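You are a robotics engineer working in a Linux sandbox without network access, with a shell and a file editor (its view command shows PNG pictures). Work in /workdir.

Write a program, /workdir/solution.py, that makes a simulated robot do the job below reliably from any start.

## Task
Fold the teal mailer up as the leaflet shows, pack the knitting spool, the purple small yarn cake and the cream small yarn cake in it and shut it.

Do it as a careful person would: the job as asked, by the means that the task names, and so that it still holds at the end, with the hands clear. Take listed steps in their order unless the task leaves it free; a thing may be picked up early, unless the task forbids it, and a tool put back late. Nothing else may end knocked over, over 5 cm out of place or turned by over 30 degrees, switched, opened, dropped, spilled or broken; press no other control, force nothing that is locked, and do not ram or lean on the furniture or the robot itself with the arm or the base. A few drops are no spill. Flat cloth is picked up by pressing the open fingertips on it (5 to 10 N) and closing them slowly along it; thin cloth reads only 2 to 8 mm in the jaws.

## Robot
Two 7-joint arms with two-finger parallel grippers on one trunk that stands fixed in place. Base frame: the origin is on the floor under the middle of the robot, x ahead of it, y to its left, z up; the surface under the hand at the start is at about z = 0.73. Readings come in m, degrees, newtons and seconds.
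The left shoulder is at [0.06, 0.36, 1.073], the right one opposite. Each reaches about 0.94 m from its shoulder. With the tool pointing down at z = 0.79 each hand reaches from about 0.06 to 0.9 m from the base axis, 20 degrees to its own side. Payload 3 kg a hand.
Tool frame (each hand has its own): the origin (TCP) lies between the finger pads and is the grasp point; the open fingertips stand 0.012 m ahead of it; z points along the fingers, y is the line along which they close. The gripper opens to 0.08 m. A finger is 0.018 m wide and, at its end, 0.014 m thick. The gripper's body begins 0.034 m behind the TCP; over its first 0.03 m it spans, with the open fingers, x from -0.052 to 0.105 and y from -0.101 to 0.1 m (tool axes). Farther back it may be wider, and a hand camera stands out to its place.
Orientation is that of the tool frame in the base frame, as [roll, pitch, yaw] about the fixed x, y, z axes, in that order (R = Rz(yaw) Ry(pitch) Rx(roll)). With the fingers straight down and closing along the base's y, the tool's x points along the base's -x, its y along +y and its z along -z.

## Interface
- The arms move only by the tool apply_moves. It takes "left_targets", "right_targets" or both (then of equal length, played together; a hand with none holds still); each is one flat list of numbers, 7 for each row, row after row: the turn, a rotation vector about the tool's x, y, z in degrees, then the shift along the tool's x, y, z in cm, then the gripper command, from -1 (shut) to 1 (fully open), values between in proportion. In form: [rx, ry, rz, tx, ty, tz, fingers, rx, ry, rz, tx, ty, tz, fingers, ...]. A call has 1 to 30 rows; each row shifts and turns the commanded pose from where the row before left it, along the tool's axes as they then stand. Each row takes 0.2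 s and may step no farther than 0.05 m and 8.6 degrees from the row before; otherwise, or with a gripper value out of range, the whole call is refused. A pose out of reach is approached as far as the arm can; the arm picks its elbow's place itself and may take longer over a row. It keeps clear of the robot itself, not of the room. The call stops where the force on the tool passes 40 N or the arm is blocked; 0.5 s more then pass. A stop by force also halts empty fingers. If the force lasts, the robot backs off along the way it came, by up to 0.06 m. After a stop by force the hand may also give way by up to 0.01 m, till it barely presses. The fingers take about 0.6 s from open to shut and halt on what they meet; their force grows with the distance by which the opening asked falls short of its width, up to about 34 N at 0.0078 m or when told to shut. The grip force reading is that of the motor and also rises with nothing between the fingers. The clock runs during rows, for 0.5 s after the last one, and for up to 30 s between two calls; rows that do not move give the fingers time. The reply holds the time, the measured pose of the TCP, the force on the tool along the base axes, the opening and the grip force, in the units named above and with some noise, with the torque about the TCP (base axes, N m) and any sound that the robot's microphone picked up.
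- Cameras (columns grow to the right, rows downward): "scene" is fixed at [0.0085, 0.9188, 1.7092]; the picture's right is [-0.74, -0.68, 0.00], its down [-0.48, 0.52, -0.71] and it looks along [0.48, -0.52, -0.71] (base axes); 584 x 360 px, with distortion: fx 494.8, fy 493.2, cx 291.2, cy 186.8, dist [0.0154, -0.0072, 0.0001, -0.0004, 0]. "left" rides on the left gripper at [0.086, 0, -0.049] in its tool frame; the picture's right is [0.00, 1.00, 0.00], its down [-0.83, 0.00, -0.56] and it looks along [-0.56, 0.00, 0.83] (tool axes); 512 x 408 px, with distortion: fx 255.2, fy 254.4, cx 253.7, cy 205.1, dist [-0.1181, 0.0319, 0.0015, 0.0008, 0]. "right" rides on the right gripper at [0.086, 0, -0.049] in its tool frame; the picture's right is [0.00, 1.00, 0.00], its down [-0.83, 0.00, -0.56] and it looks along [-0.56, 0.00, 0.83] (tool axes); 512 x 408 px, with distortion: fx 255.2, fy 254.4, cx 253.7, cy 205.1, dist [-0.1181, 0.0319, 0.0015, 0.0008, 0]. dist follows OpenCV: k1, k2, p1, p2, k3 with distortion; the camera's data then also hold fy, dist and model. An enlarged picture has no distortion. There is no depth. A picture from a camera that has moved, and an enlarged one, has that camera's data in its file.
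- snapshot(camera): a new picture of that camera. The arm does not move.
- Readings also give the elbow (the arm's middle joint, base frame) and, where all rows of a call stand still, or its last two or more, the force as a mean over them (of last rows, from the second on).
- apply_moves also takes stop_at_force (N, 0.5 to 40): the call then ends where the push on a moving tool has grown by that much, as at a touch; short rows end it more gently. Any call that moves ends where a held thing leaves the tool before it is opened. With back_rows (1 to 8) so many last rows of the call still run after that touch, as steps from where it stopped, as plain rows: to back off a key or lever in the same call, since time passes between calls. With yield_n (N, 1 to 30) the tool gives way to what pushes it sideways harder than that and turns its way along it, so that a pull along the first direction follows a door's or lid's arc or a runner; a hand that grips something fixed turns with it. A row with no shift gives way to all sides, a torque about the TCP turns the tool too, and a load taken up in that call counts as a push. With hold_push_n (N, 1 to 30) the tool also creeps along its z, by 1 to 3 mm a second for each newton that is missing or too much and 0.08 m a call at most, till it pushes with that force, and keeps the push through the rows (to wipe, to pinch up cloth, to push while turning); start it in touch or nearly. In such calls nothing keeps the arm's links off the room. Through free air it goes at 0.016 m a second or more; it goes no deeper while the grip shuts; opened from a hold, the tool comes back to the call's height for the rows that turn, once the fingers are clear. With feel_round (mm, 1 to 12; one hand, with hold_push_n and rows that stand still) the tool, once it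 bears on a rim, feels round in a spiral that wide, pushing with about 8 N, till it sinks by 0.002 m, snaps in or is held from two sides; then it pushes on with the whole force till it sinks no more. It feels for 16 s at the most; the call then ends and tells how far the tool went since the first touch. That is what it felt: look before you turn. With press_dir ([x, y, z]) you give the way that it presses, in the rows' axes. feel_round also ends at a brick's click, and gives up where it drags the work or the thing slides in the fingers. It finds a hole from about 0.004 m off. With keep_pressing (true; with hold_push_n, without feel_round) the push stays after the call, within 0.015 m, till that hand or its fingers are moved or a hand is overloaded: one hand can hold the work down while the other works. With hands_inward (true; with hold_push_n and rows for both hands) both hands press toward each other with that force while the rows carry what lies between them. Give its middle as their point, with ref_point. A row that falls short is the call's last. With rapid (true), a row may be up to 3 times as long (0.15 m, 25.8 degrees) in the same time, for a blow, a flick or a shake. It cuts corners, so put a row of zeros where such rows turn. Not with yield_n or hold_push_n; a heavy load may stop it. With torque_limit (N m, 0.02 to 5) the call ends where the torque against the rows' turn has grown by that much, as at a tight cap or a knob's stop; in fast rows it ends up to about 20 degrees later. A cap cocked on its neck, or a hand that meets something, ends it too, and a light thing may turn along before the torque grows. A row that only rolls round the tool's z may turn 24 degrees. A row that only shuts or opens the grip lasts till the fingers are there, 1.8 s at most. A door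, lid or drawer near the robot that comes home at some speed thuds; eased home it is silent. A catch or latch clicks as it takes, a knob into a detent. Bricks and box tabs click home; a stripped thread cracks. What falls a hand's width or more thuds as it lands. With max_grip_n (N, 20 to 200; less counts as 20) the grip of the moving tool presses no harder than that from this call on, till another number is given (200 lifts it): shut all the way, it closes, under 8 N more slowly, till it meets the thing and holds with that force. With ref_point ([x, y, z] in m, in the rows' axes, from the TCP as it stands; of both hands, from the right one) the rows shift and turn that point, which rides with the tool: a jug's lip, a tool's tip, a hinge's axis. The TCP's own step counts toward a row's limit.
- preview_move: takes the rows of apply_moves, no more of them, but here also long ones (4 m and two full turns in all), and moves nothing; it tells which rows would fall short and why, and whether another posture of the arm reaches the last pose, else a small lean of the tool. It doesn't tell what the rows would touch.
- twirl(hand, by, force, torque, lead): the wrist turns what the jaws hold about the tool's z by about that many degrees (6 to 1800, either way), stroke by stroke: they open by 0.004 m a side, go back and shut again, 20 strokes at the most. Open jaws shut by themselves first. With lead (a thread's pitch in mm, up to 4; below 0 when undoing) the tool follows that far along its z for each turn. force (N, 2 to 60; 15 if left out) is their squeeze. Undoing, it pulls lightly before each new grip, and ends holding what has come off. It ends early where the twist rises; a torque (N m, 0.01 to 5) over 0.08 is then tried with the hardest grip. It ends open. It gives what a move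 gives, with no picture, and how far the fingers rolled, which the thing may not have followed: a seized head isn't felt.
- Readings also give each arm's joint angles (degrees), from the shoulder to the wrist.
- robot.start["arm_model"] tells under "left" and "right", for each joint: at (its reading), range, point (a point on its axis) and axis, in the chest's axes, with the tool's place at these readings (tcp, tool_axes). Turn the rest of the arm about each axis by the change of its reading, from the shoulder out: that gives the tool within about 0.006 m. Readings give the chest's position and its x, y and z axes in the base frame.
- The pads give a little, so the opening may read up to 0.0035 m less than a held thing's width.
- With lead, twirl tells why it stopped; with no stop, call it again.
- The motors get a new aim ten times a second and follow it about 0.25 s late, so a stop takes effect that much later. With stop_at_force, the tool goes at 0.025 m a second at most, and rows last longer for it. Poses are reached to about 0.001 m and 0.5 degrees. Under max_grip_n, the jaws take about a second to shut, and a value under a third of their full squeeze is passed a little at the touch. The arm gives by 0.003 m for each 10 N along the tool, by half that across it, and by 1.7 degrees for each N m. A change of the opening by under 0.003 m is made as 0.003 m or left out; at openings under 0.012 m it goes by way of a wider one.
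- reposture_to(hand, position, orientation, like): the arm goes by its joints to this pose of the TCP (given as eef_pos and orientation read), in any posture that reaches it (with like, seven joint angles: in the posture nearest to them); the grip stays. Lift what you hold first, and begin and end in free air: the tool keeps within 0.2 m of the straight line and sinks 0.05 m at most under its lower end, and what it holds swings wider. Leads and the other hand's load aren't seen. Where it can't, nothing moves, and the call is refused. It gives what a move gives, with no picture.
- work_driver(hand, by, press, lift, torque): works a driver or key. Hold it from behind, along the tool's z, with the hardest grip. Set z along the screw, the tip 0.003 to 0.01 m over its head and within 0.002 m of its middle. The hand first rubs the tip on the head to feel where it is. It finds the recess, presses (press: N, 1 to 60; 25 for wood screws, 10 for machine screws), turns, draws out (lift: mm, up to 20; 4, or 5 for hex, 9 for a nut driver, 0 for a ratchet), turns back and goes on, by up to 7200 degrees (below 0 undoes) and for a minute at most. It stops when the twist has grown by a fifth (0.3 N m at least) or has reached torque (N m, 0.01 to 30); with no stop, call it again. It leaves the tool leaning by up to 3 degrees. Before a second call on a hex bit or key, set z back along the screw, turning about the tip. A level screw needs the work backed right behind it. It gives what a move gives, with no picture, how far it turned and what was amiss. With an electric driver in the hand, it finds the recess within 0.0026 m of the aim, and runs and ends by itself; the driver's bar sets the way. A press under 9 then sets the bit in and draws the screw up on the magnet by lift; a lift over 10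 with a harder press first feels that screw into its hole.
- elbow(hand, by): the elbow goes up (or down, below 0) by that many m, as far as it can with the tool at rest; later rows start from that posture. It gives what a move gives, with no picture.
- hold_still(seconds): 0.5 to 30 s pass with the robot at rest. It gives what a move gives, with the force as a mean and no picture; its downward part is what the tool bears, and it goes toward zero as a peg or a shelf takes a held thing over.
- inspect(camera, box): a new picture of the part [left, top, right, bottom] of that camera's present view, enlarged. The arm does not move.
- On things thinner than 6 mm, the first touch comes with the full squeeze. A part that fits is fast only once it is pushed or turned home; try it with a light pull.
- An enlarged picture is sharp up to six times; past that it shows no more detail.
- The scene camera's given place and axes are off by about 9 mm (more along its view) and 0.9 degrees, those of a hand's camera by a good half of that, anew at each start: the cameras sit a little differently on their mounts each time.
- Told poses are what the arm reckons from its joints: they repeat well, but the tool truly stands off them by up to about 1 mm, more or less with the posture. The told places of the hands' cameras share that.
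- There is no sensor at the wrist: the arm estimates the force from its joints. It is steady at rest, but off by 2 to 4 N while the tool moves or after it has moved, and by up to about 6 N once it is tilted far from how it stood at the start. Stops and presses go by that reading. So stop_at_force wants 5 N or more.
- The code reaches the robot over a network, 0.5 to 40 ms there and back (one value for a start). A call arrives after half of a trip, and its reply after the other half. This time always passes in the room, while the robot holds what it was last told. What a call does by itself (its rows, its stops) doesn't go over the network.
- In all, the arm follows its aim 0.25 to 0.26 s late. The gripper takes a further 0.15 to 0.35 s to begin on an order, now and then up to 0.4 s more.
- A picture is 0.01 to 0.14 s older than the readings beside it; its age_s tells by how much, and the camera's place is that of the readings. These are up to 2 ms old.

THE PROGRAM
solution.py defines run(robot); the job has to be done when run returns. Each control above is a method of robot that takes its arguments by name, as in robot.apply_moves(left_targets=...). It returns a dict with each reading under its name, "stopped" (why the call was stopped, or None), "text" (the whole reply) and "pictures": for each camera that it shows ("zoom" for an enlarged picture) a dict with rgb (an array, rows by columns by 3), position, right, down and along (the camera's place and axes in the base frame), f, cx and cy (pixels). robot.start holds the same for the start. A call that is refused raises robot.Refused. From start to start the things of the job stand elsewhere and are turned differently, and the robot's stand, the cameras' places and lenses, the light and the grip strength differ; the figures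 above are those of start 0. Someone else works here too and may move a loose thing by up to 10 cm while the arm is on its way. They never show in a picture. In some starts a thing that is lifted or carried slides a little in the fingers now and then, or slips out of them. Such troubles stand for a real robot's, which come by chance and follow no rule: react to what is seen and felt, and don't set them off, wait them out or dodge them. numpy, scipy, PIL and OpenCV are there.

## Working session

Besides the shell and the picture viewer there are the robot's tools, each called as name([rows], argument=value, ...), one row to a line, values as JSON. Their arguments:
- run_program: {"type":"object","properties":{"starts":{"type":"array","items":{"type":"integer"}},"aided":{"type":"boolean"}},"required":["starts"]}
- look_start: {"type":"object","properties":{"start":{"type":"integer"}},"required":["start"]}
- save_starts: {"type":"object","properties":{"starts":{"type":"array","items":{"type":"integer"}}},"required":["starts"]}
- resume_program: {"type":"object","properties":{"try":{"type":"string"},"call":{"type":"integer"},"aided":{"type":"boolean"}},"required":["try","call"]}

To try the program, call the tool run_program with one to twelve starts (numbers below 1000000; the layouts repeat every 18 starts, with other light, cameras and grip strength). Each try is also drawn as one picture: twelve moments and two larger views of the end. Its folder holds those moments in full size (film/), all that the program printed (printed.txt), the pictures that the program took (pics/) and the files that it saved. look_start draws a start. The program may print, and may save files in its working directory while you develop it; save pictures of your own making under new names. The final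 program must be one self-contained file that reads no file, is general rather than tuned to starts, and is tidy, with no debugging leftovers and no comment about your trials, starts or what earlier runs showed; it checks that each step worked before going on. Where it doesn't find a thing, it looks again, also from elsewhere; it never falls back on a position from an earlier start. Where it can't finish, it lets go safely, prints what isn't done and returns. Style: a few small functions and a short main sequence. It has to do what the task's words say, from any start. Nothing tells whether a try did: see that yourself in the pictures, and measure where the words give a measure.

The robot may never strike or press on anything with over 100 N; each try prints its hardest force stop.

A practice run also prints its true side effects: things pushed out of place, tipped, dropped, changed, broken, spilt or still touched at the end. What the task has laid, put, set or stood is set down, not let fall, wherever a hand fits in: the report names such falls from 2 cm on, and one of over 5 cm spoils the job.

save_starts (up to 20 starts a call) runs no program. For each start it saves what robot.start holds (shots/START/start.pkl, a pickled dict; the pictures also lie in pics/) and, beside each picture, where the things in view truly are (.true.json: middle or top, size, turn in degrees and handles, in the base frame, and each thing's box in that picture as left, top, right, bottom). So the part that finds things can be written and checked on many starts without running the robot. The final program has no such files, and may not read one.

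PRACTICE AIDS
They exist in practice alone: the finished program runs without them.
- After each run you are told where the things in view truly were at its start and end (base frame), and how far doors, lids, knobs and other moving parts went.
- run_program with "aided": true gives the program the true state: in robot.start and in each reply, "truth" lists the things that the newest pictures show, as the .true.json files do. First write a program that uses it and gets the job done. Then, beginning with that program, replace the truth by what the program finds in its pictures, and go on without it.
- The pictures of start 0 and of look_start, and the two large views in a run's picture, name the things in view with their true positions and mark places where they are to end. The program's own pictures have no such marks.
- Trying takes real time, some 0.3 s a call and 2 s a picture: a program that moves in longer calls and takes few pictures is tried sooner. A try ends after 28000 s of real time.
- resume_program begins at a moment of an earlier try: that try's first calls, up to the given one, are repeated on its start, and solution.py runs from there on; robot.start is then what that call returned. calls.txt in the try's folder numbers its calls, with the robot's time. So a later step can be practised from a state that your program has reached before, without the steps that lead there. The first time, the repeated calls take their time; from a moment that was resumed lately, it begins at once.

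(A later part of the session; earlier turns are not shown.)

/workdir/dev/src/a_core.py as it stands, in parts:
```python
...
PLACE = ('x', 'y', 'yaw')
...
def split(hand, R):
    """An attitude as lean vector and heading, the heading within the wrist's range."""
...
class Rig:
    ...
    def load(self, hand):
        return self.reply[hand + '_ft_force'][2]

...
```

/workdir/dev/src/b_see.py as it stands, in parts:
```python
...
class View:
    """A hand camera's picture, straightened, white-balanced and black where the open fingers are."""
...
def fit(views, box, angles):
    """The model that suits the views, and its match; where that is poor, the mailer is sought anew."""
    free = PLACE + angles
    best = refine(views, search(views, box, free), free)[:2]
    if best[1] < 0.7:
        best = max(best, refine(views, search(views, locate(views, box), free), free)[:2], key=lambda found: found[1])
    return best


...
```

run_program(starts=[0], aided=true)

```text
start 0: the program ran to its end; ended at 663 s after 466 calls; force stops 3, the hardest at 240 N; side effects: none; picture: runs/057_start0/film.png
truly, at the start (base frame, m): teal mailer middle [0.548, 0.198, 0.731], turned -66.0 degrees; knitting spool middle [0.736, -0.217, 0.751], turned 124.0 degrees; teal mailer inside top [0.552, 0.2, 0.733], turned -66.0 degrees; small yarn cake middle [0.661, -0.253, 0.753], turned -56.0 degrees; small yarn cake middle [0.604, -0.321, 0.753], turned -16.0 degrees; wooden tray middle [0.668, -0.263, 0.737], turned 124.0 degrees; teal mailer back wall middle [0.625, 0.233, 0.731], turned to -0.0 degrees (shut 90.0, open 0.0); teal mailer lid middle [0.7, 0.266, 0.731], turned to -0.0 degrees (shut 90.0, open 0.0); teal mailer left back ear middle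 [0.577, 0.337, 0.731], turned to 0.0 degrees (shut 90.0, open 0.0); teal mailer left lid wing middle [0.66, 0.36, 0.731], turned to 0.0 degrees (shut 90.0, open 0.0); teal mailer left outer wall middle [0.499, 0.309, 0.731], turned to -0.0 degrees (shut 90.0, open 0.0); teal mailer right back ear middle [0.67, 0.127, 0.731], turned to 0.0 degrees (shut 90.0, open 0.0); teal mailer right lid wing middle [0.743, 0.173, 0.731], turned to 0.0 degrees (shut 90.0, open 0.0); teal mailer left wall top middle [0.486, 0.337, 0.731], turned to 0.0 degrees (shut 90.0, open 0.0); teal mailer tuck flap middle [0.772, 0.298, 0.731], turned to -0.0 degrees (shut 90.0, open 0.0); teal mailer right outer wall middle [0.597, 0.088, 0.731], turned to -0.0 degrees (shut 90.0, open 0.0)
truly, at the end (base frame, m): teal mailer middle [0.369, 0.258, 0.731], turned -48.0 degrees; knitting spool middle [0.415, 0.216, 0.75], turned -136.0 degrees; teal mailer inside top [0.372, 0.261, 0.733], turned -48.0 degrees; small yarn cake middle [0.354, 0.316, 0.752], turned -23.0 degrees; small yarn cake middle [0.353, 0.253, 0.752], turned 35.0 degrees; teal mailer tuck flap middle [0.414, 0.297, 0.92], turned to -1.2 degrees (shut 90.0, open 0.0); teal mailer left lid wing middle [0.344, 0.372, 0.843], turned to 0.0 degrees (shut 90.0, open 0.0); teal mailer right lid wing middle [0.48, 0.22, 0.843], turned to 0.4 degrees (shut 90.0, open 0.0); teal mailer lid middle [0.412, 0.296, 0.841], turned to -2.4 degrees (shut 90.0, open 0.0); teal mailer right wall top middle [0.429, 0.191, 0.787], turned to 86.7 degrees (shut 90.0, open 0.0); teal mailer left wall top middle [0.309, 0.325, 0.786], turned to 90.8 degrees (shut 90.0, open 0.0); teal mailer right inner wall middle [0.427, 0.194, 0.76], turned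 to 92.5 degrees (shut 90.0, open 0.0); teal mailer right outer wall middle [0.432, 0.188, 0.759], turned to 89.5 degrees (shut 90.0, open 0.0); teal mailer front wall middle [0.327, 0.221, 0.759], turned to 90.1 degrees (shut 90.0, open 0.0); teal mailer left outer wall middle [0.307, 0.328, 0.759], turned to 89.5 degrees (shut 90.0, open 0.0); teal mailer left inner wall middle [0.312, 0.323, 0.759], turned to 88.5 degrees (shut 90.0, open 0.0)
truly, parts that move: teal mailer back wall turns from 90 (shut) to 0 (open) degrees: -0 at the start, -0.2 to 144.3 on the way, 91.1 at the end; teal mailer lid turns from 90 (shut) to 0 (open) degrees: -0 at the start, -41.8 to 60.8 on the way, -2.4 at the end; teal mailer left back ear turns from 90 (shut) to 0 (open) degrees: 0 at the start, -18.5 to 148 on the way, 89.5 at the end; teal mailer left lid wing turns from 90 (shut) to 0 (open) degrees: 0 at the start, 0 to 0 on the way, 0 at the end; teal mailer left outer wall turns from 90 (shut) to 0 (open) degrees: -0 at the start, -0 to 90.5 on the way, 89.5 at the end; teal mailer right back ear turns from 90 (shut) to 0 (open) degrees: 0 at the start, -18.5 to 145.1 on the way, 89.5 at the end; teal mailer right lid wing turns from 90 (shut) to 0 (open) degrees: 0 at the start, -1.5 to 0.4 on the way, 0.4 at the end; teal mailer left wall top turns from 90 (shut) to 0 (open) degrees: 0 at the start, 0 to 99.1 on the way, 90.8 at the end

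    ~ 256 heard: click, click
    low match 0.58
    low match 0.58
    low match 0.53
    low match 0.55
    low match 0.61
    low match 0.59
  look c279 t403 q0.59 at 536,260,-89.1 err [-0.2  3. ] 0.9 Ro=87/90 Rr=97/87 Ri=90/92 Lbe=75/82
the left wall
    ! 293 stopped in row 5 (left hand): the held thing left the tool; the commanded pose is now the measured one
    ~ 302 heard: click, click
  look c316 t463 q0.87 at 538,260,-89.3 err [-0.3  2.4] 0.1 Rr=97/87 Lo=88/90 Lr=97/91 Li=89/88
packing the knitting spool
  look c332 t484 q0.86 at 532,140,-90.0 err [-0.3  1.9] -0.6 front=90/nan Rr=97/87 Lr=97/91
  seek [ 738.8 -217.5] err [ 2.8 -0.5] 2 z 0.751 tilt 0
  holding 33.3 33.7
  look c354 t518 q0.90 at 531,139,-90.0 err [-0.3  0.8] -0.6 lid=-6/-6 Rr=97/87 Lr=97/91 (55, 1, 20, 89, 0)
  packed? [57.  2.] [47.5  1. ]
packing the purple yarn cake
  seek [ 661 -254] err [ 0. -1.] None z 0.753 tilt 0
  holding 40.9 3.4
  look c376 t552 q0.86 at 530,139,-89.8 err [-0.2 -0.5] -0.3 lid=-6/-6 Rr=97/87 Lr=97/91 (-47, 22, 22, 'c', 0) (55, 1, 20, 89, 0)
  packed? [-46.  21.] [-50.  23.]
packing the cream yarn cake
  seek [ 603 -321] err [-1.  0.] None z 0.753 tilt 0
  holding 40.7 3.7
  look c396 t583 q0.93 at 530,139,-89.8 err [-0.3 -0.3] -0.4 lid=-6/-6 Rr=97/87 Lr=97/91 (59, 2, 20, 93, 0) (-6, -18, 22, 'c', 0) (-47, 22, 22, 'c', 0)
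  packed? None None
    ! 408 stopped in row 4 (right hand): the force on the tool passed its limit at 76 N (the readings are from after the
  look c415 t607 q0.90 at 535,141,-86.3 err [-0.   1.2] -0.3 lid=-8/-9 Rr=97/87 Lr=97/91 (59, 2, 20, 93, 0) (-6, -18, 22, 'c', 0) (-46, 23, 22, 'c', 0)
  packed? None None
    ! 431 stopped in row 4 (right hand): the force on the tool passed its limit at 193 N (the readings are from after th
    low match 0.00
    low match 0.63
    low match 0.20
  look c443 t636 q0.90 at 369,261,-48.7 err [-1.6  2.1] -0.5 lid=0/-2 Rr=97/87 Lr=97/91 (-53, 27, 22, 'c', 0) (-7, -15, 22, 'c', 0) (62, 6, 20, 92, 0)
  packed? None None
    ! 459 stopped in row 4 (right hand): the force on the tool passed its limit at 240 N (the readings are from after th
  look c466 t663 q0.76 at 370,259,-48.2 err [0.3 1.6] 0.0 lid=0/-2 Rr=97/87 Lr=97/91 (-53, 27, 22, 'c', 0) (-7, -15, 22, 'c', 0) (62, 6, 20, 92, 0)
  packed? None None
NOT DONE: packing the cream yarn cake (stopped in row 4 (right hand): the force on the tool passed its limit at 240 N (the readings are from after the stop); the commanded pose is now the measured one)
```

```bash
cd /workdir && head -40 runs/057_start0/printed.txt; ls runs/057_start0/pics | tail -30; sed -n '398,410p' runs/057_start0/calls.txt | cut -c1-220
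```

```text
  survey edge 381 c11 t12 q1.00 at 548,198,-66.1 err [-0.2 -0.1] 0.1 
   mounts [ -2.4   0.9 -13.8  -0.2   0.3  -0.4] [ 1.  -6.7  5.8 -0.1 -0.3 -0.1]
the front wall
  look c25 t27 q0.97 at 513,186,-56.6 err [ 0.2 -0.2] -0.1 front=-0/0
  look c39 t42 q0.99 at 500,181,-53.3 err [-0.3  0.2] -0.2 front=0/0
  look c61 t86 q0.96 at 500,182,-52.9 err [ 0.  -0.7] 0.3 front=84/84 Rfe=-10/-7 Lfe=-7/-7
the lid's crease
  look c82 t119 q0.98 at 502,183,-52.8 err [-0.3  0.4] -0.1 lid=14/nan
raising the lid
  look c98 t137 q0.95 at 491,177,-49.8 err [-0.1  0.1] -0.3 front=84/84
  look c120 t173 q0.91 at 491,177,-49.6 err [0.3 0.9] -0.1 back=31/31 lid=31/30
the back wall
    ~ 133 right hand out of reach, approached as far as the arm can: row 9 (row 9: the arm would meet the other arm; short by 0.003 m and 0.0 degrees)
  look c142 t211 q0.88 at 470,153,-49.6 err [0.3 0.6] -0.1 front=79/79 back=83/84 lid=-5/-6 Rbe=-5/-7 Lbe=-6/-7
the left ears
    low match 0.61
    low match 0.61
    low match 0.55
    low match 0.54
    low match 0.60
    low match 0.60
  look c168 t241 q0.60 at 531,259,-89.8 err [0.  0.6] 0.2 front=85/nan
    low match 0.63
    low match 0.63
    low match 0.57
    low match 0.54
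    low match 0.63
    low match 0.63
  look c198 t288 q0.63 at 531,258,-89.8 err [-0.1  0.6] 0.2 Lfe=84/84 Lbe=75/82
the right ears
    low match 0.70
    low match 0.70
    low match 0.61
    low match 0.61
  look c228 t335 q0.71 at 532,260,-89.6 err [0.2 0.3] -0.2 Rfe=86/85 Rbe=85/80 Lbe=75/82
the right wall
    ! 244 stopped in row 2 (right hand): the held thing left the tool; the commanded pose is now the measured one
    ! 245 stopped in row 1 (right hand): the held thing left the tool; the commanded pose is now the measured one
    ~ 256 heard: click, click
    low match 0.58
475_right.json
475_right.png
477_right.json
477_right.png
485_left.json
485_left.png
486_right.json
486_right.png
490_left.json
490_left.png
491_right.json
491_right.png
494_right.json
494_right.png
496_right.json
496_right.png
498_right.json
498_right.png
500_right.json
500_right.png
502_right.json
502_right.png
504_right.json
504_right.png
506_right.json
506_right.png
514_left.json
514_left.png
515_right.json
515_right.png
398 586.9 s apply_moves
399 586.9 s snapshot
400 588.9 s apply_moves
401 588.9 s snapshot
402 592.1 s apply_moves
403 592.1 s snapshot
404 594.3 s apply_moves
405 594.3 s snapshot
406 596.3 s apply_moves
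407 596.3 s snapshot
408 597.8 s apply_moves
409 599.1 s apply_moves
410 600.4 s apply_moves
```

View /workdir/runs/057_start0/film.png

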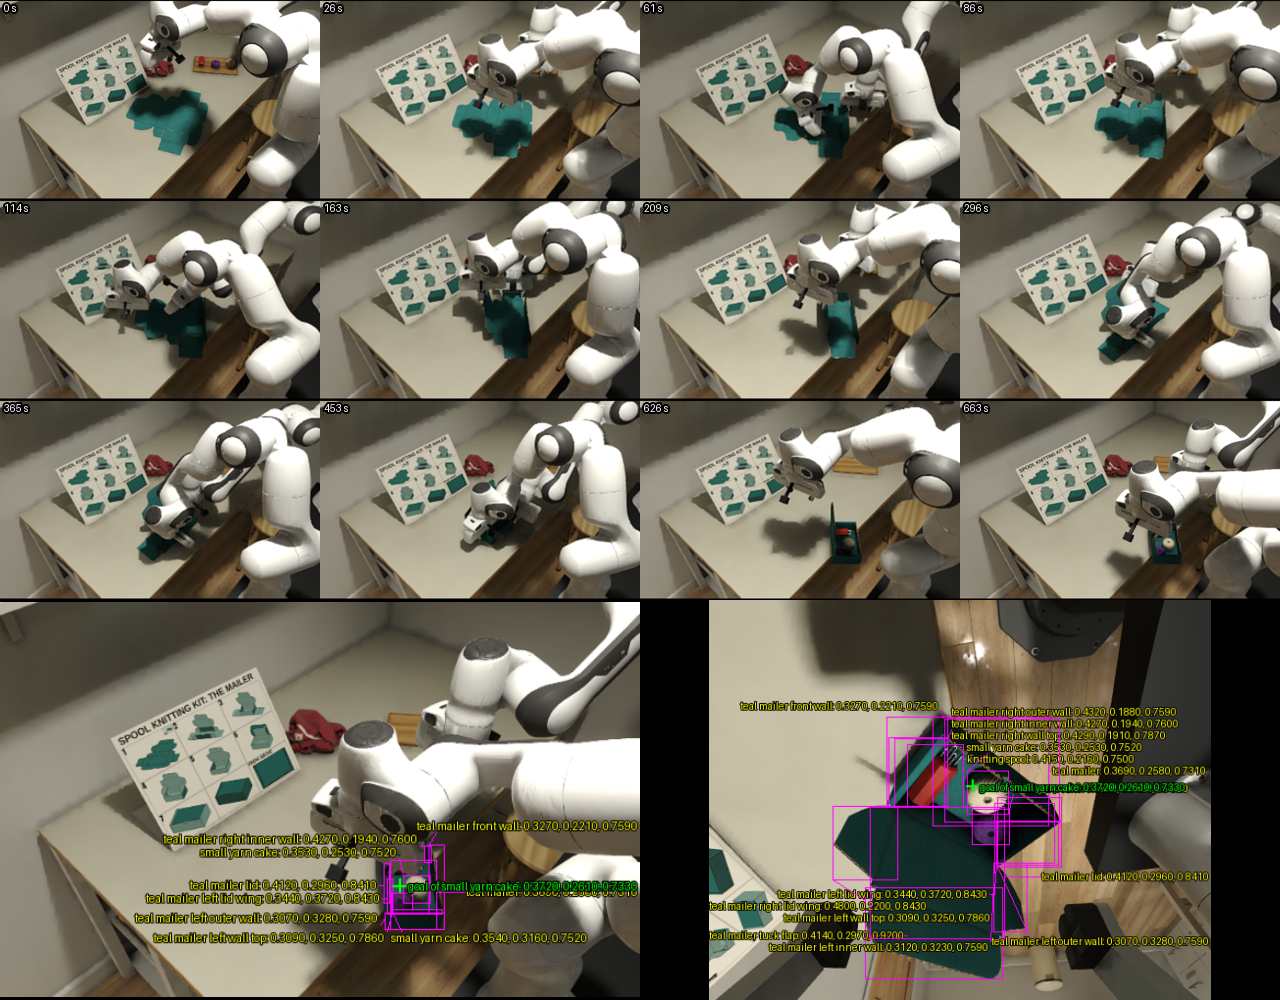

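```bash
cd /workdir && cat dev/calls.py; python dev/calls.py 57 396 412 | cut -c1-220;  python dev/calls.py 57 425 432 | cut -c1-220
```

```text
import sys,pickle
for f in('a_core',): exec(open(f'/workdir/dev/src/{f}.py').read())
np.set_printoptions(precision=1, suppress=True, linewidth=200)
import glob
R=pickle.load(open(glob.glob(f'/workdir/runs/{sys.argv[1]}*/rec.pkl')[0],'rb')); a,b=int(sys.argv[2]),int(sys.argv[3]); both=len(sys.argv)>4 and sys.argv[4]
for c in R['calls']:
    if a<=c['call']<=b and c['box']:
        B=Mailer(c['box']); M=rot('z',B['yaw']); r=c['reply']; out=f"{c['call']} {c['by'][:9]}"
        for h in (HANDS if both=='b' else c['hands']):
            p=1000*np.array(r[h+'_eef_pos']); Q=rot('xyz',r[h+'_orientation'])
            out+=f" |{h[0]} tip{B.local(p+TIP*Q[:,2])} e{(p-c['aim'][h][0])@M} F{np.array(r[h+'_ft_force'])@M} w{1000*r[h+'_gripper_width']:.1f}"
            if both=='j': out+=f" {np.round(r[h+'_joint angles']).astype(int)}"
        print(re.sub(r'\[ +','[',re.sub(' +',' ',out)))Traceback (most recent call last):
  File "/workdir/dev/calls.py", line 5, in <module>
    R=pickle.load(open(glob.glob(f'/workdir/runs/{sys.argv[1]}*/rec.pkl')[0],'rb')); a,b=int(sys.argv[2]),int(sys.argv[3]); both=len(sys.argv)>4 and sys.argv[4]
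                       ~~~~~~~~~~~~~~~~~~~~~~~~~~~~~~~~~~~~~~~~~~~~~~~~~~^^^
IndexError: list index out of range
Traceback (most recent call last):
  File "/workdir/dev/calls.py", line 5, in <module>
    R=pickle.load(open(glob.glob(f'/workdir/runs/{sys.argv[1]}*/rec.pkl')[0],'rb')); a,b=int(sys.argv[2]),int(sys.argv[3]); both=len(sys.argv)>4 and sys.argv[4]
                       ~~~~~~~~~~~~~~~~~~~~~~~~~~~~~~~~~~~~~~~~~~~~~~~~~~^^^
IndexError: list index out of range
```

```bash
cd /workdir && cat dev/over.py dev/relook.py; python - <<'E'
import pickle,numpy as np,cv2
exec(open('dev/src/a_core.py').read()); exec(open('dev/src/b_see.py').read())
class M(dict): pass
R=pickle.load(open('runs/057_start0/rec.pkl','rb'))
ps=[p for p in R['pics'] if 394<=p['call']<=407]
print([(p['call'],p['hand']) for p in ps])
ims=[p['pic']['rgb'] for p in ps][:8]
while len(ims)<8: ims.append(0*ims[0])
cv2.imwrite('v/a.png',cv2.resize(np.vstack([np.hstack(ims[:4]),np.hstack(ims[4:])])[...,::-1],None,fx=.8,fy=.8,interpolation=cv2.INTER_AREA))
E
```

```text
"""over.py run look_index [true] : overlay of the model on a recorded look -> v/over.png"""
import sys,pickle,glob,time
src=''.join(open(f'/workdir/dev/src/{f}.py').read() for f in('a_core','b_see','c_ops'))+open('/workdir/dev/tap.py').read()
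exec(src)
R=pickle.load(open(glob.glob(f'/workdir/runs/{sys.argv[1]}*/rec.pkl')[0],'rb')); L=R['looks'][int(sys.argv[2])]
P=R['pics'][L['first']:L['first']+2]
if len(P)>1 and (P[1]['call']-P[0]['call']>1): P=P[:1]
views=[View(p['pic'],L['mounts'][p['hand']]) for p in P]; DEV['T']={e['name']:e for p in P for e in p['truth']}
box=Mailer(L.get('after') or L['before'])
if len(sys.argv)>3: box.update(true_box(DEV['T'])); box,q,_=refine(views,box,PLACE); print('true match',q)
out=[]
for v in views:
    im=np.uint8(255*(np.clip(v.rgb,0,255)/255)**0.6)[...,::-1].copy(); im=cv2.resize(im,None,fx=1.5,fy=1.5)
    fr=box.frames(); rows,edge,off=v.rim(fr,2); at=v.pixels(spots(fr,rows))
    for p,o in zip(at,off): cv2.circle(im,tuple(np.int32((p+.5)*1.5)),1,(0,255,0) if abs(o)<1.5 else (0,0,255),-1)
    out.append(im)
cv2.imwrite('/workdir/v/over.png',np.hstack(out))
"""relook.py run... : redo the recorded looks with the present source"""
import sys,pickle,glob,time
src=''.join(open(f'/workdir/dev/src/{f}.py').read() for f in('a_core','b_see','c_ops'))+open('/workdir/dev/tap.py').read()
exec(src)
for r in sys.argv[1:]:
    R=pickle.load(open(glob.glob(f'/workdir/runs/{r}*/rec.pkl')[0],'rb'))
    for L in R['looks']:
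        P=R['pics'][L['first']:L['first']+2]
        if len(P)>1 and (P[1]['call']-P[0]['call']>1): P=P[:1]
        views=[View(p['pic'],L['mounts'][p['hand']]) for p in P]; DEV['T']={e['name']:e for p in P for e in p['truth']}; DEV['calls']=P[0]['call']
        t=time.time(); seen,DEV['q']=fit(views,Mailer(L['before']),L['angles']); tell(f"{r} {L['step'][:14]} {time.time()-t:.1f}s",seen,L['angles'])
[(395, 'left'), (396, 'right'), (399, 'right'), (401, 'right'), (403, 'right'), (405, 'right'), (407, 'right')]
```

```bash
cd /workdir && python dev/calls.py 057 396 412 | cut -c1-220;  python dev/calls.py 057 425 432 | cut -c1-220
```

```text
397 pack |l tip[-213.8 -2. 279.1] e[0.7 -0.1 0.6] F[-1.1 0.4 0.1] w79.9
398 seek |r tip[339.4 -7.3 265.8] e[0.2 0.1 0.2] F[-0.2 2.2 -0.1] w79.8
400 seek |r tip[152.1 89.2 131.7] e[-0.4 0.1 0.2] F[-0.5 1.6 1. ] w79.8
402 seek |r tip[478.6 -67.5 266.1] e[-0.4 0.6 0.5] F[-0.7 1. -0.4] w79.8
404 seek |r tip[570.9 -1.8 131.8] e[-0.1 -0.1 0.3] F[-0.5 2.5 -0.6] w79.8
406 seek |r tip[695.2 -9.1 132. ] e[-0.1 0.4 0.6] F[-0.1 1.6 -0.1] w79.8
408 seek |r tip[773.2 80.9 132.6] e[0. 0. 0.] F[-3.1 1. 1.9] w79.8
409 back_off |r tip[772.8 80.9 132.8] e[-0.4 0. 0.2] F[-1.6 2. 1.5] w79.8
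410 back_off |r tip[772.2 99.4 182.7] e[-8.9 0.3 -6.5] F[-16.8 -0.8 -9.1] w79.8
411 look |l tip[-137.8 11.3 247.3] e[0. 0. 0.3] F[-2.8 -1.3 -0.2] w79.9 |r tip[140.5 8.5 254.2] e[3. -1.7 7.2] F[-0.2 0.2 -0.3] w79.8
425 seek |r tip[474.1 -102.3 265.5] e[-1.4 0.5 -0.1] F[-0.2 1.1 0.4] w79.8
427 seek |r tip[569. -40.8 131. ] e[-1.4 0.4 -0.5] F[-1. 1.9 0.5] w79.8
429 seek |r tip[692.3 -55.3 131.6] e[-0.7 0.3 0.2] F[-0.2 1.8 -0.1] w79.8
431 seek |r tip[777.6 31.5 132.6] e[0. 0. 0.] F[-3.6 1.2 1.8] w79.8
432 back_off |r tip[777.6 31. 132. ] e[0.1 -0.4 -0.6] F[-5.2 0.5 -0.1] w79.8
```

View /workdir/v/a.png

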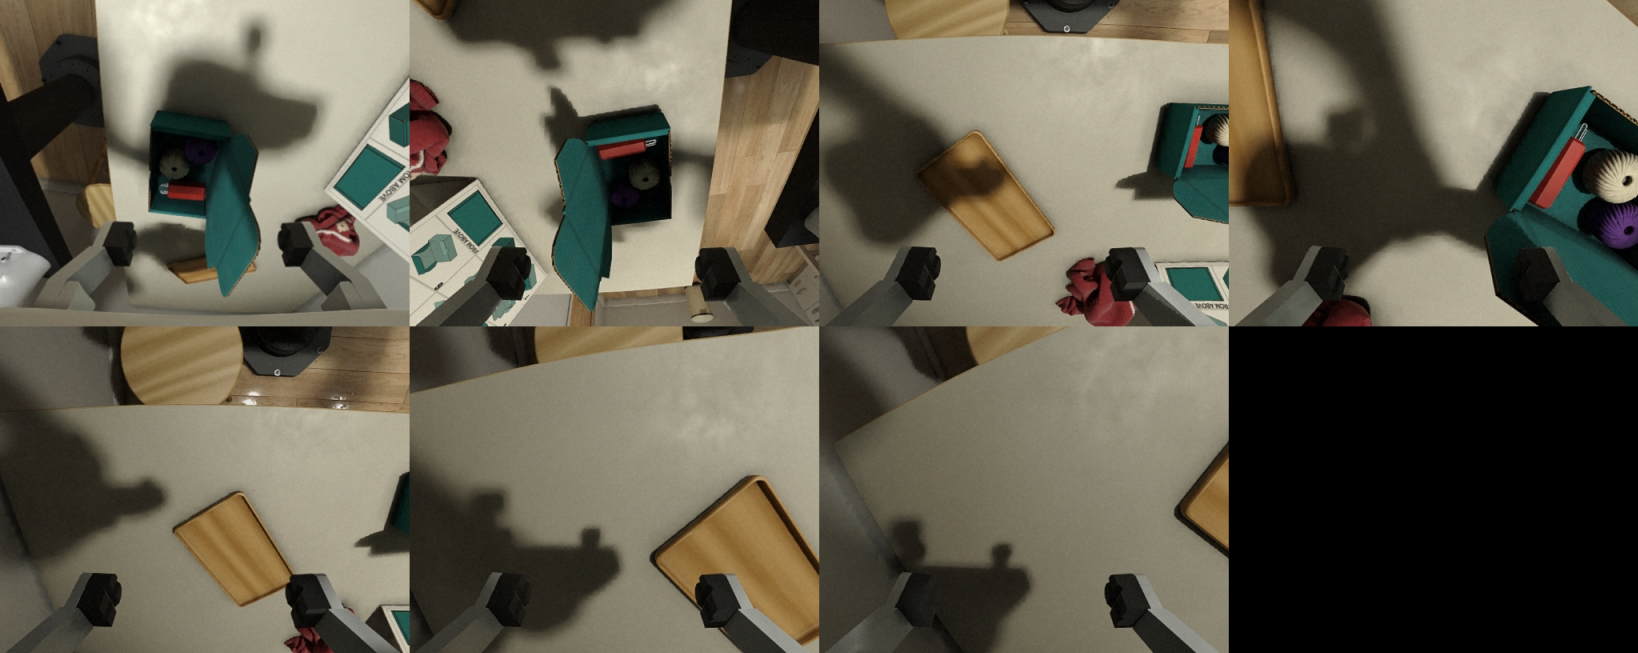

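```bash
cd /workdir && python - <<'E'
import pickle
R=pickle.load(open('runs/057_start0/rec.pkl','rb'))
for i,L in enumerate(R['looks']): print(i,L['step'],L['first'],L.get('last'),end=' | ')
E
python dev/over.py 057 8 true; cp v/over.png v/o1.png; python dev/over.py 057 10 true; python -c "
import cv2,numpy as np
a=np.vstack([cv2.imread('v/o1.png'),cv2.imread('v/over.png')]); cv2.imwrite('v/a.png',a)"
```

```text
0 the front wall 7 9 | 1 the front wall 9 11 | 2 the front wall 11 13 | 3 the lid's crease 13 15 | 4 raising the lid 15 17 | 5 raising the lid 17 19 | 6 the back wall 19 21 | 7 the left ears 21 27 | 8 the left ears 27 33 | 9 the right ears 33 39 | 10 the right wall 39 45 | 11 the left wall 45 47 | 12 packing the knitting spool 47 49 | 13 packing the knitting spool 51 53 | 14 packing the purple yarn cake 55 57 | 15 packing the cream yarn cake 59 61 | 16 packing the cream yarn cake 66 68 | 17 packing the cream yarn cake 75 79 | 18 packing the cream yarn cake 86 88 |     low match 0.67
true match 0.6733167082294265
    low match 0.67
true match 0.6656050955414012
```

View /workdir/v/a.png

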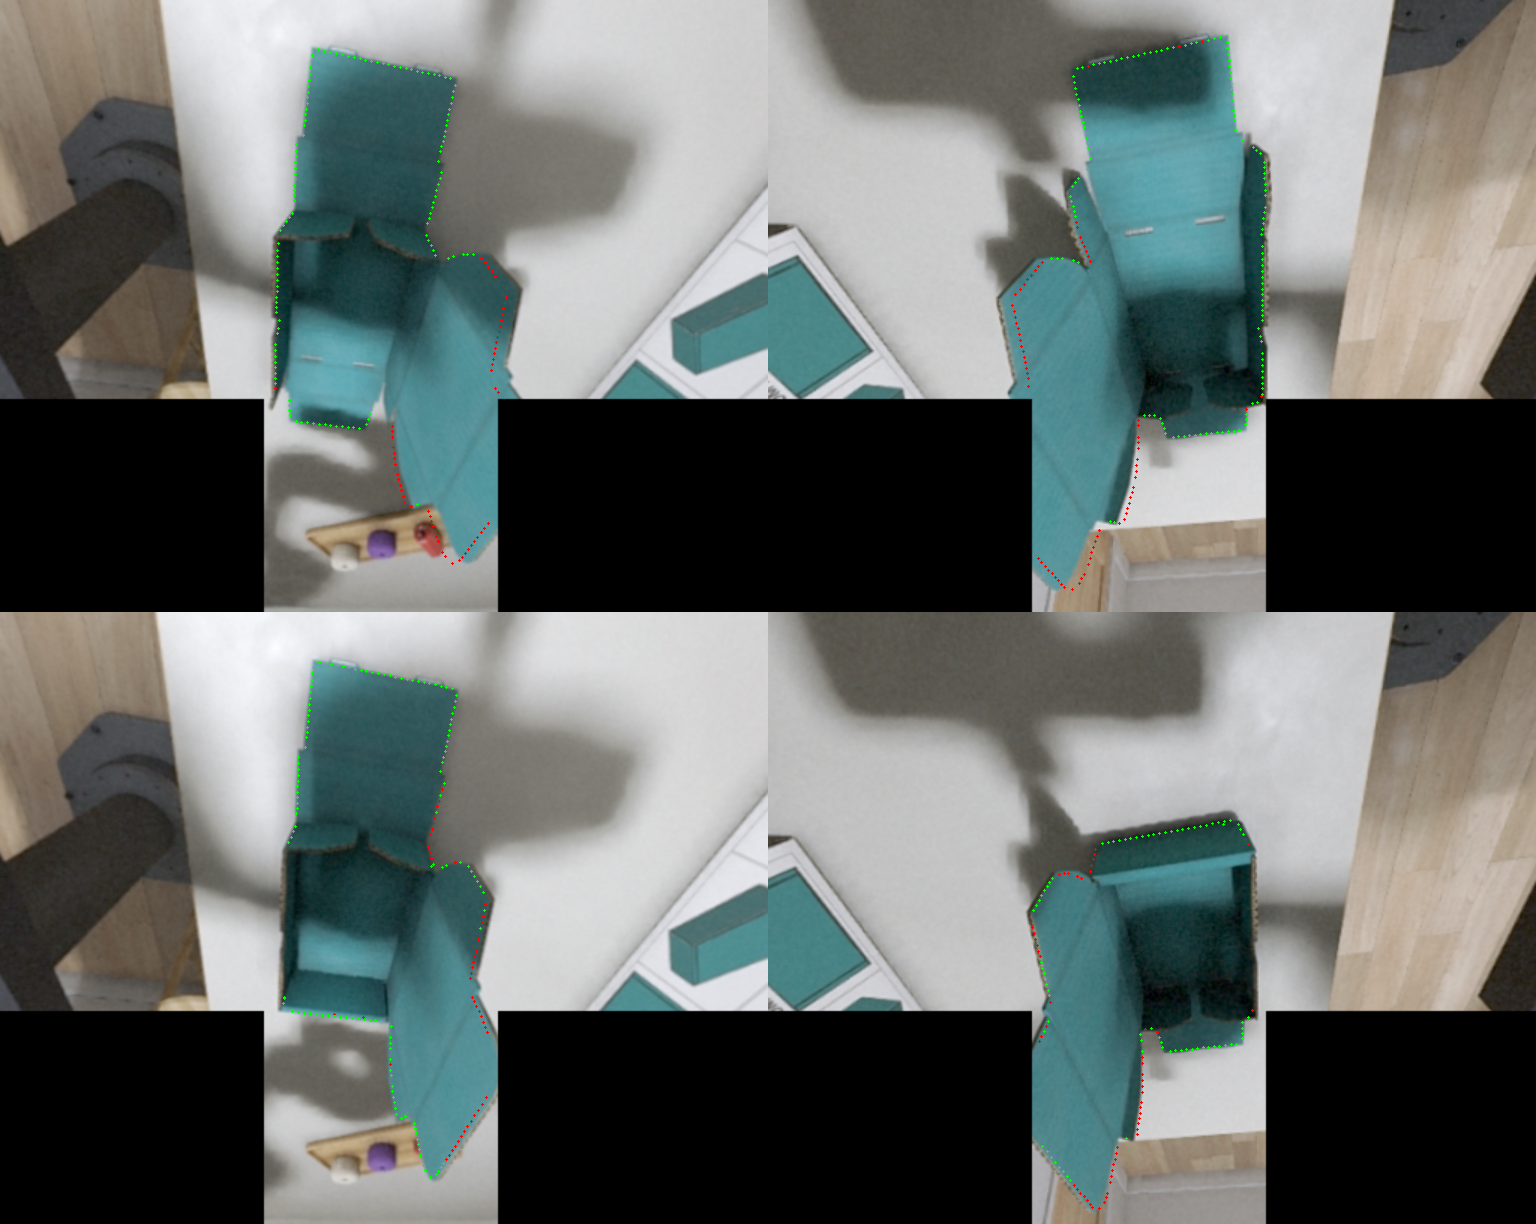

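```bash
cd /workdir && python - <<'E'
p='dev/src/b_see.py'; s=open(p).read()
s=s.replace("    free = PLACE + angles\n","    free = tuple(dict.fromkeys([*PLACE, *angles, 'lid']))\n")
open(p,'w').write(s)
E
python dev/relook.py 057 | cut -c1-190
```

```text
  057 the front wall 0.4s c24 t0 q0.97 at 513,186,-56.6 err [ 0.2 -0.2] -0.1 front=-0/0
  057 the front wall 0.4s c38 t0 q0.99 at 500,181,-53.3 err [-0.2  0.2] -0.2 front=0/0
  057 the front wall 0.5s c60 t0 q0.97 at 500,182,-52.9 err [ 0.  -0.7] 0.3 front=84/84 Rfe=-10/-7 Lfe=-7/-7
  057 the lid's crea 0.3s c81 t0 q0.98 at 502,183,-52.8 err [-0.3  0.4] -0.1 lid=14/nan
  057 raising the li 0.3s c97 t0 q0.95 at 491,177,-49.8 err [-0.1  0.1] -0.3 front=84/84
  057 raising the li 0.4s c119 t0 q0.91 at 491,177,-49.6 err [0.3 0.9] -0.1 back=31/31 lid=31/30
  057 the back wall 0.8s c141 t0 q0.88 at 470,153,-49.6 err [0.3 0.6] -0.1 front=79/79 back=83/84 lid=-5/-6 Rbe=-5/-7 Lbe=-6/-7
  057 the left ears 0.4s c157 t0 q0.86 at 531,259,-89.8 err [-0.1  0.6] 0.2 front=85/nan
  057 the left ears 0.5s c187 t0 q0.89 at 530,258,-89.9 err [-0.3  0.4] 0.1 Lfe=99/84 Lbe=75/82
  057 the right ears 0.5s c217 t0 q0.95 at 532,260,-89.6 err [0.2 0.3] -0.2 Rfe=100/85 Rbe=83/80 Lbe=75/82
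  057 the right wall 0.5s c268 t0 q0.94 at 534,260,-89.8 err [-0.4  0.6] 0.2 Ro=88/90 Rr=89/87 Ri=90/92 Lbe=75/82
  057 the left wall 0.5s c315 t0 q0.90 at 535,260,-89.2 err [-0.3 -0.5] 0.2 Rr=97/87 Lo=89/90 Lr=97/91 Li=89/88
  057 packing the kn 0.3s c331 t0 q0.96 at 530,140,-90.0 err [-0.  -0.4] -0.6 front=92/nan Rr=97/87 Lr=97/91
  057 packing the kn 0.2s c353 t0 q0.90 at 531,139,-90.0 err [-0.3  0.8] -0.6 lid=-6/-6 Rr=97/87 Lr=97/91
  057 packing the pu 0.2s c375 t0 q0.86 at 530,139,-89.8 err [-0.2 -0.5] -0.3 lid=-6/-6 Rr=97/87 Lr=97/91
  057 packing the cr 0.2s c395 t0 q0.93 at 530,139,-89.8 err [-0.3 -0.3] -0.4 lid=-6/-6 Rr=97/87 Lr=97/91
  057 packing the cr 0.3s c414 t0 q0.90 at 535,141,-86.3 err [-0.   1.2] -0.3 lid=-8/-9 Rr=97/87 Lr=97/91
    low match 0.00
    low match 0.63
  057 packing the cr 1.2s c437 t0 q0.63 at 367,259,-228.3 err [-2.  -0.9] 179.9 lid=33/-2 Rr=97/87 Lr=97/91
  057 packing the cr 0.3s c465 t0 q0.76 at 370,259,-48.2 err [0.3 1.6] 0.0 lid=0/-2 Rr=97/87 Lr=97/91
```

```bash
cd /workdir && ls dev dev/* | head -80; ls runs | tr '\n' ' '; ls runs/*/*.pkl | tr '\n' ' '; ls shots | tr '\n' ' '
```

```text
dev/aid.py
dev/calls.py
dev/core.py
dev/dry.py
dev/dry2.py
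dev/e1.py
dev/e10.py
dev/e2.py
dev/e3.py
dev/e4.py
dev/e5.py
dev/e6.py
dev/e7.py
dev/e8.py
dev/e9.py
dev/e9b.py
dev/edges.pkl
dev/geo.py
dev/kin.py
dev/layouts.py
dev/lib0.py
dev/mk.py
dev/mk.sh
dev/ops.py
dev/ops_043.py
dev/over.py
dev/r1.py
dev/r2.py
dev/rect.py
dev/relook.py
dev/see.py
dev/sim.py
dev/t0.py
dev/t1.py
dev/t2.py
dev/t3.py
dev/tap.py
dev/v1.py
dev/v2.py
dev/v3.py
dev/v4.py
dev/v5.py

dev:
aid.py
calls.py
core.py
dry.py
dry2.py
e1.py
e10.py
e2.py
e3.py
e4.py
e5.py
e6.py
e7.py
e8.py
e9.py
e9b.py
edges.pkl
geo.py
kin.py
layouts.py
lib0.py
mk.py
mk.sh
ops.py
ops_043.py
over.py
r1.py
r2.py
rect.py
relook.py
see.py
sim.py
src
t0.py
t1.py
t2.py
002_start0 003_start0 004_start0 005_start0 006_start0 007_start0 008_start0 009_start0 010_start0 011_start0 012_start0 013_start13 014_start13 015_start13 016_start13 017_start13 018_start13 019_start13 020_start13 021_start0 022_start0 023_start0 024_start0 025_start2 026_start2 027_start2 028_start0 029_start0 030_start0 031_start0 032_start0 033_start0 034_start0 035_start0 036_start0 037_start0 038_start0 039_start0 040_start0 041_start0 042_start0 043_start0 044_start2 045_start2 046_start1 046_start14 046_start2 046_start5 046_start8 046_start9 047_start0 048_start0 049_start0 050_start0 051_start0 052_start0 053_start0 054_start0 055_start0 056_start0 057_start0 runs/003_start0/blank.pkl runs/003_start0/grip.pkl runs/046_start1/views.pkl runs/046_start14/views.pkl runs/046_start2/views.pkl runs/046_start5/views.pkl runs/046_start8/views.pkl runs/046_start9/views.pkl runs/047_start0/rec.pkl runs/048_start0/rec.pkl runs/049_start0/rec.pkl runs/050_start0/rec.pkl runs/051_start0/rec.pkl runs/052_start0/rec.pkl runs/053_start0/rec.pkl runs/054_start0/rec.pkl runs/055_start0/rec.pkl runs/056_start0/rec.pkl runs/057_start0/rec.pkl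 0 1 10 11 12 13 14 15 16 17 2 3 4 5 6 7 8 9 
```

```bash
cd /workdir && ls -t dev | head -12; cat dev/v5.py | head -40; python - <<'E'
import pickle
V=pickle.load(open('runs/046_start1/views.pkl','rb')); print(type(V),len(V))
for v in (V if isinstance(V,list) else V.items()): print(type(v), [type(x) if not isinstance(x,str) else x for x in (v if not isinstance(v,dict) else v.keys())])
E
```

```text
kin.py
edges.pkl
over.py
relook.py
tap.py
calls.py
mk.py
dry2.py
src
v5.py
v4.py
v3.py
import pickle,time,sys
for f in('a_core','b_see'): exec(open(f'dev/src/{f}.py').read())
np.set_printoptions(precision=1,suppress=True,linewidth=200)
for n in (1,2,5,8,9,14):
    D=pickle.load(open(f'runs/046_start{n}/views.pkl','rb'))
    V={h:[View(d['pic'],np.zeros(6)) for d in D if d['hand']==h and d['tag']=='cal'] for h in HANDS}
    T={e['name']:e for d in D for e in d['truth']}
    ax=T['teal mailer right outer wall']['axis']; yaw=np.degrees(np.arctan2(ax[1],ax[0]))+90
    t0=time.time(); s=locate(V['left'][:1],Mailer.fromkeys(PANELS,0.)); t1=time.time(); s['yaw']=yaw
    s,q,m=refine(V['left']+V['right'],s,('x','y'),[V['left'],V['right']])
    edge=table_edge(V['left'][0]); print(n,'q',round(q,2),'edge',edge,round(t1-t0,1),round(time.time()-t1,1))
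    cakes=1000*np.array([e['centre'][:2] for e in D[0]['truth'] if 'cake' in e['name']]); sp=T['knitting spool']
    for d in D:
        if d['tag']=='cal': continue
        v=View(d['pic'],m[1]); corner=np.array([edge+10,-470]); size=(430,520); out=[]
        for f in(find_purple,find_cream):
            p=f(v.above(corner,size,26)); p=p and p[0]+corner
            out+=[f.__name__[5],None if p is None else (p-cakes[np.argmin(np.linalg.norm(cakes-p,axis=1))])]
        p=find_spool(v.above(corner,size,21))
        print('   ',d['tag'],*out,'s',*((p[0]+corner-1000*np.array(sp['centre'][:2]),round((p[1]-sp['yaw']+90)%360-90)) if p else [None]))
<class 'list'> 9
<class 'dict'> ['hand', 'tag', 'pic', 'truth', 'pos', 'att']
<class 'dict'> ['hand', 'tag', 'pic', 'truth', 'pos', 'att']
<class 'dict'> ['hand', 'tag', 'pic', 'truth', 'pos', 'att']
<class 'dict'> ['hand', 'tag', 'pic', 'truth', 'pos', 'att']
<class 'dict'> ['hand', 'tag', 'pic', 'truth', 'pos', 'att']
<class 'dict'> ['hand', 'tag', 'pic', 'truth', 'pos', 'att']
<class 'dict'> ['hand', 'tag', 'pic', 'truth', 'pos', 'att']
<class 'dict'> ['hand', 'tag', 'pic', 'truth', 'pos', 'att']
<class 'dict'> ['hand', 'tag', 'pic', 'truth', 'pos', 'att']
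```

```bash
cd /workdir && cat > dev/fdata.py <<'E'
"""finder data set: list of (tag, View, truth things)"""
import pickle,glob,json
for f in('a_core','b_see','c_ops'): exec(open(f'/workdir/dev/src/{f}.py').read())
np.set_printoptions(precision=1,suppress=True,linewidth=200)
def data():
    out=[]
    for n in (1,2,5,8,9,14):
        for d in pickle.load(open(f'/workdir/runs/046_start{n}/views.pkl','rb')):
            if d['tag']!='cal': out.append((f"046_{n} {d['tag']}",View(d['pic'],np.zeros(6)),d['truth']))
    for f in sorted(glob.glob('/workdir/runs/*/rec.pkl')):
        R=pickle.load(open(f,'rb'))
        if not R['looks']: continue
        inlook={i for L in R['looks'] for i in range(L['first'],L.get('last',L['first']+6))}
        for i,p in enumerate(R['pics']):
            if 'packing' in p['step'] and i not in inlook: out.append((f"{f[14:25]} {p['call']} {p['step'][12:18]}",View(p['pic'],R['looks'][0]['mounts'][p['hand']]),p['truth']))
    return out
E
python - <<'E'
exec(open('/workdir/dev/fdata.py').read())
D=data(); print(len(D))
for tag,v,T in D[::3]:
    r,g,b=cv2.split(cv2.GaussianBlur(v.rgb,(0,0),2)); G=v.rgb[...,1]
    s=np.abs(cv2.GaussianBlur(G,(0,0),.7)-cv2.GaussianBlur(G,(0,0),1.8)); pale=(r>.9*g)&(r<1.15*g)&(b>.85*g)
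    print(tag,round(v.place[2]-730),[(k,round(float(np.median(s[pale&(abs(g-k)<12)])),2)) for k in (25,50,80,120,160,200) if (pale&(abs(g-k)<12)).sum()>1500])
E
```

```text
49
046_1 tray 360 [(25, 1.41), (50, 0.67), (80, 0.8), (120, 0.78), (160, 0.86), (200, 0.75)]
046_1 near 237 [(50, 0.64), (80, 0.76), (120, 0.93), (160, 0.75), (200, 0.73)]
046_2 near 237 [(50, 0.71), (80, 0.65), (120, 0.67), (160, 0.72), (200, 0.76)]
046_5 near 234 [(25, 0.5), (50, 0.57), (80, 0.31), (120, 0.56), (160, 0.29)]
046_8 tray 360 [(25, 0.62), (50, 0.37), (80, 0.43), (120, 0.42), (160, 0.37)]
046_8 near 238 [(25, 0.39), (50, 0.36), (80, 0.44), (120, 0.38)]
046_9 near 237 [(25, 0.33), (50, 0.38), (80, 0.39), (120, 0.38), (160, 0.33)]
046_14 near 235 [(25, 0.28), (50, 0.27), (80, 0.29), (120, 0.28), (160, 0.28)]
057_start0/ 335 knitti 336 [(25, 3.08), (50, 0.59), (80, 0.73), (120, 1.21), (160, 0.59), (200, 0.62)]
057_start0/ 359 purple 212 [(25, 0.62), (50, 0.65), (80, 0.76), (120, 0.62), (160, 0.54)]
057_start0/ 399 cream  336 [(25, 2.06), (50, 0.59), (80, 0.75), (120, 1.13), (160, 0.58), (200, 0.71)]
057_start0/ 405 cream  212 [(25, 0.63), (50, 0.73), (80, 0.72), (120, 0.54), (160, 0.54)]
057_start0/ 420 cream  203 [(25, 0.6), (50, 0.73), (80, 0.84), (120, 0.89), (160, 0.57)]
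057_start0/ 426 cream  336 [(25, 0.61), (50, 0.8), (80, 0.6), (120, 0.63), (160, 0.54)]
057_start0/ 446 cream  335 [(25, 7.49), (50, 0.57), (80, 0.69), (120, 1.0), (160, 0.56), (200, 0.71)]
057_start0/ 452 cream  191 [(25, 0.65), (50, 0.64), (80, 0.56), (120, 0.51)]
057_start0/ 458 cream  211 [(25, 0.75), (50, 0.87), (80, 0.63), (120, 0.53), (160, 0.53)]
```

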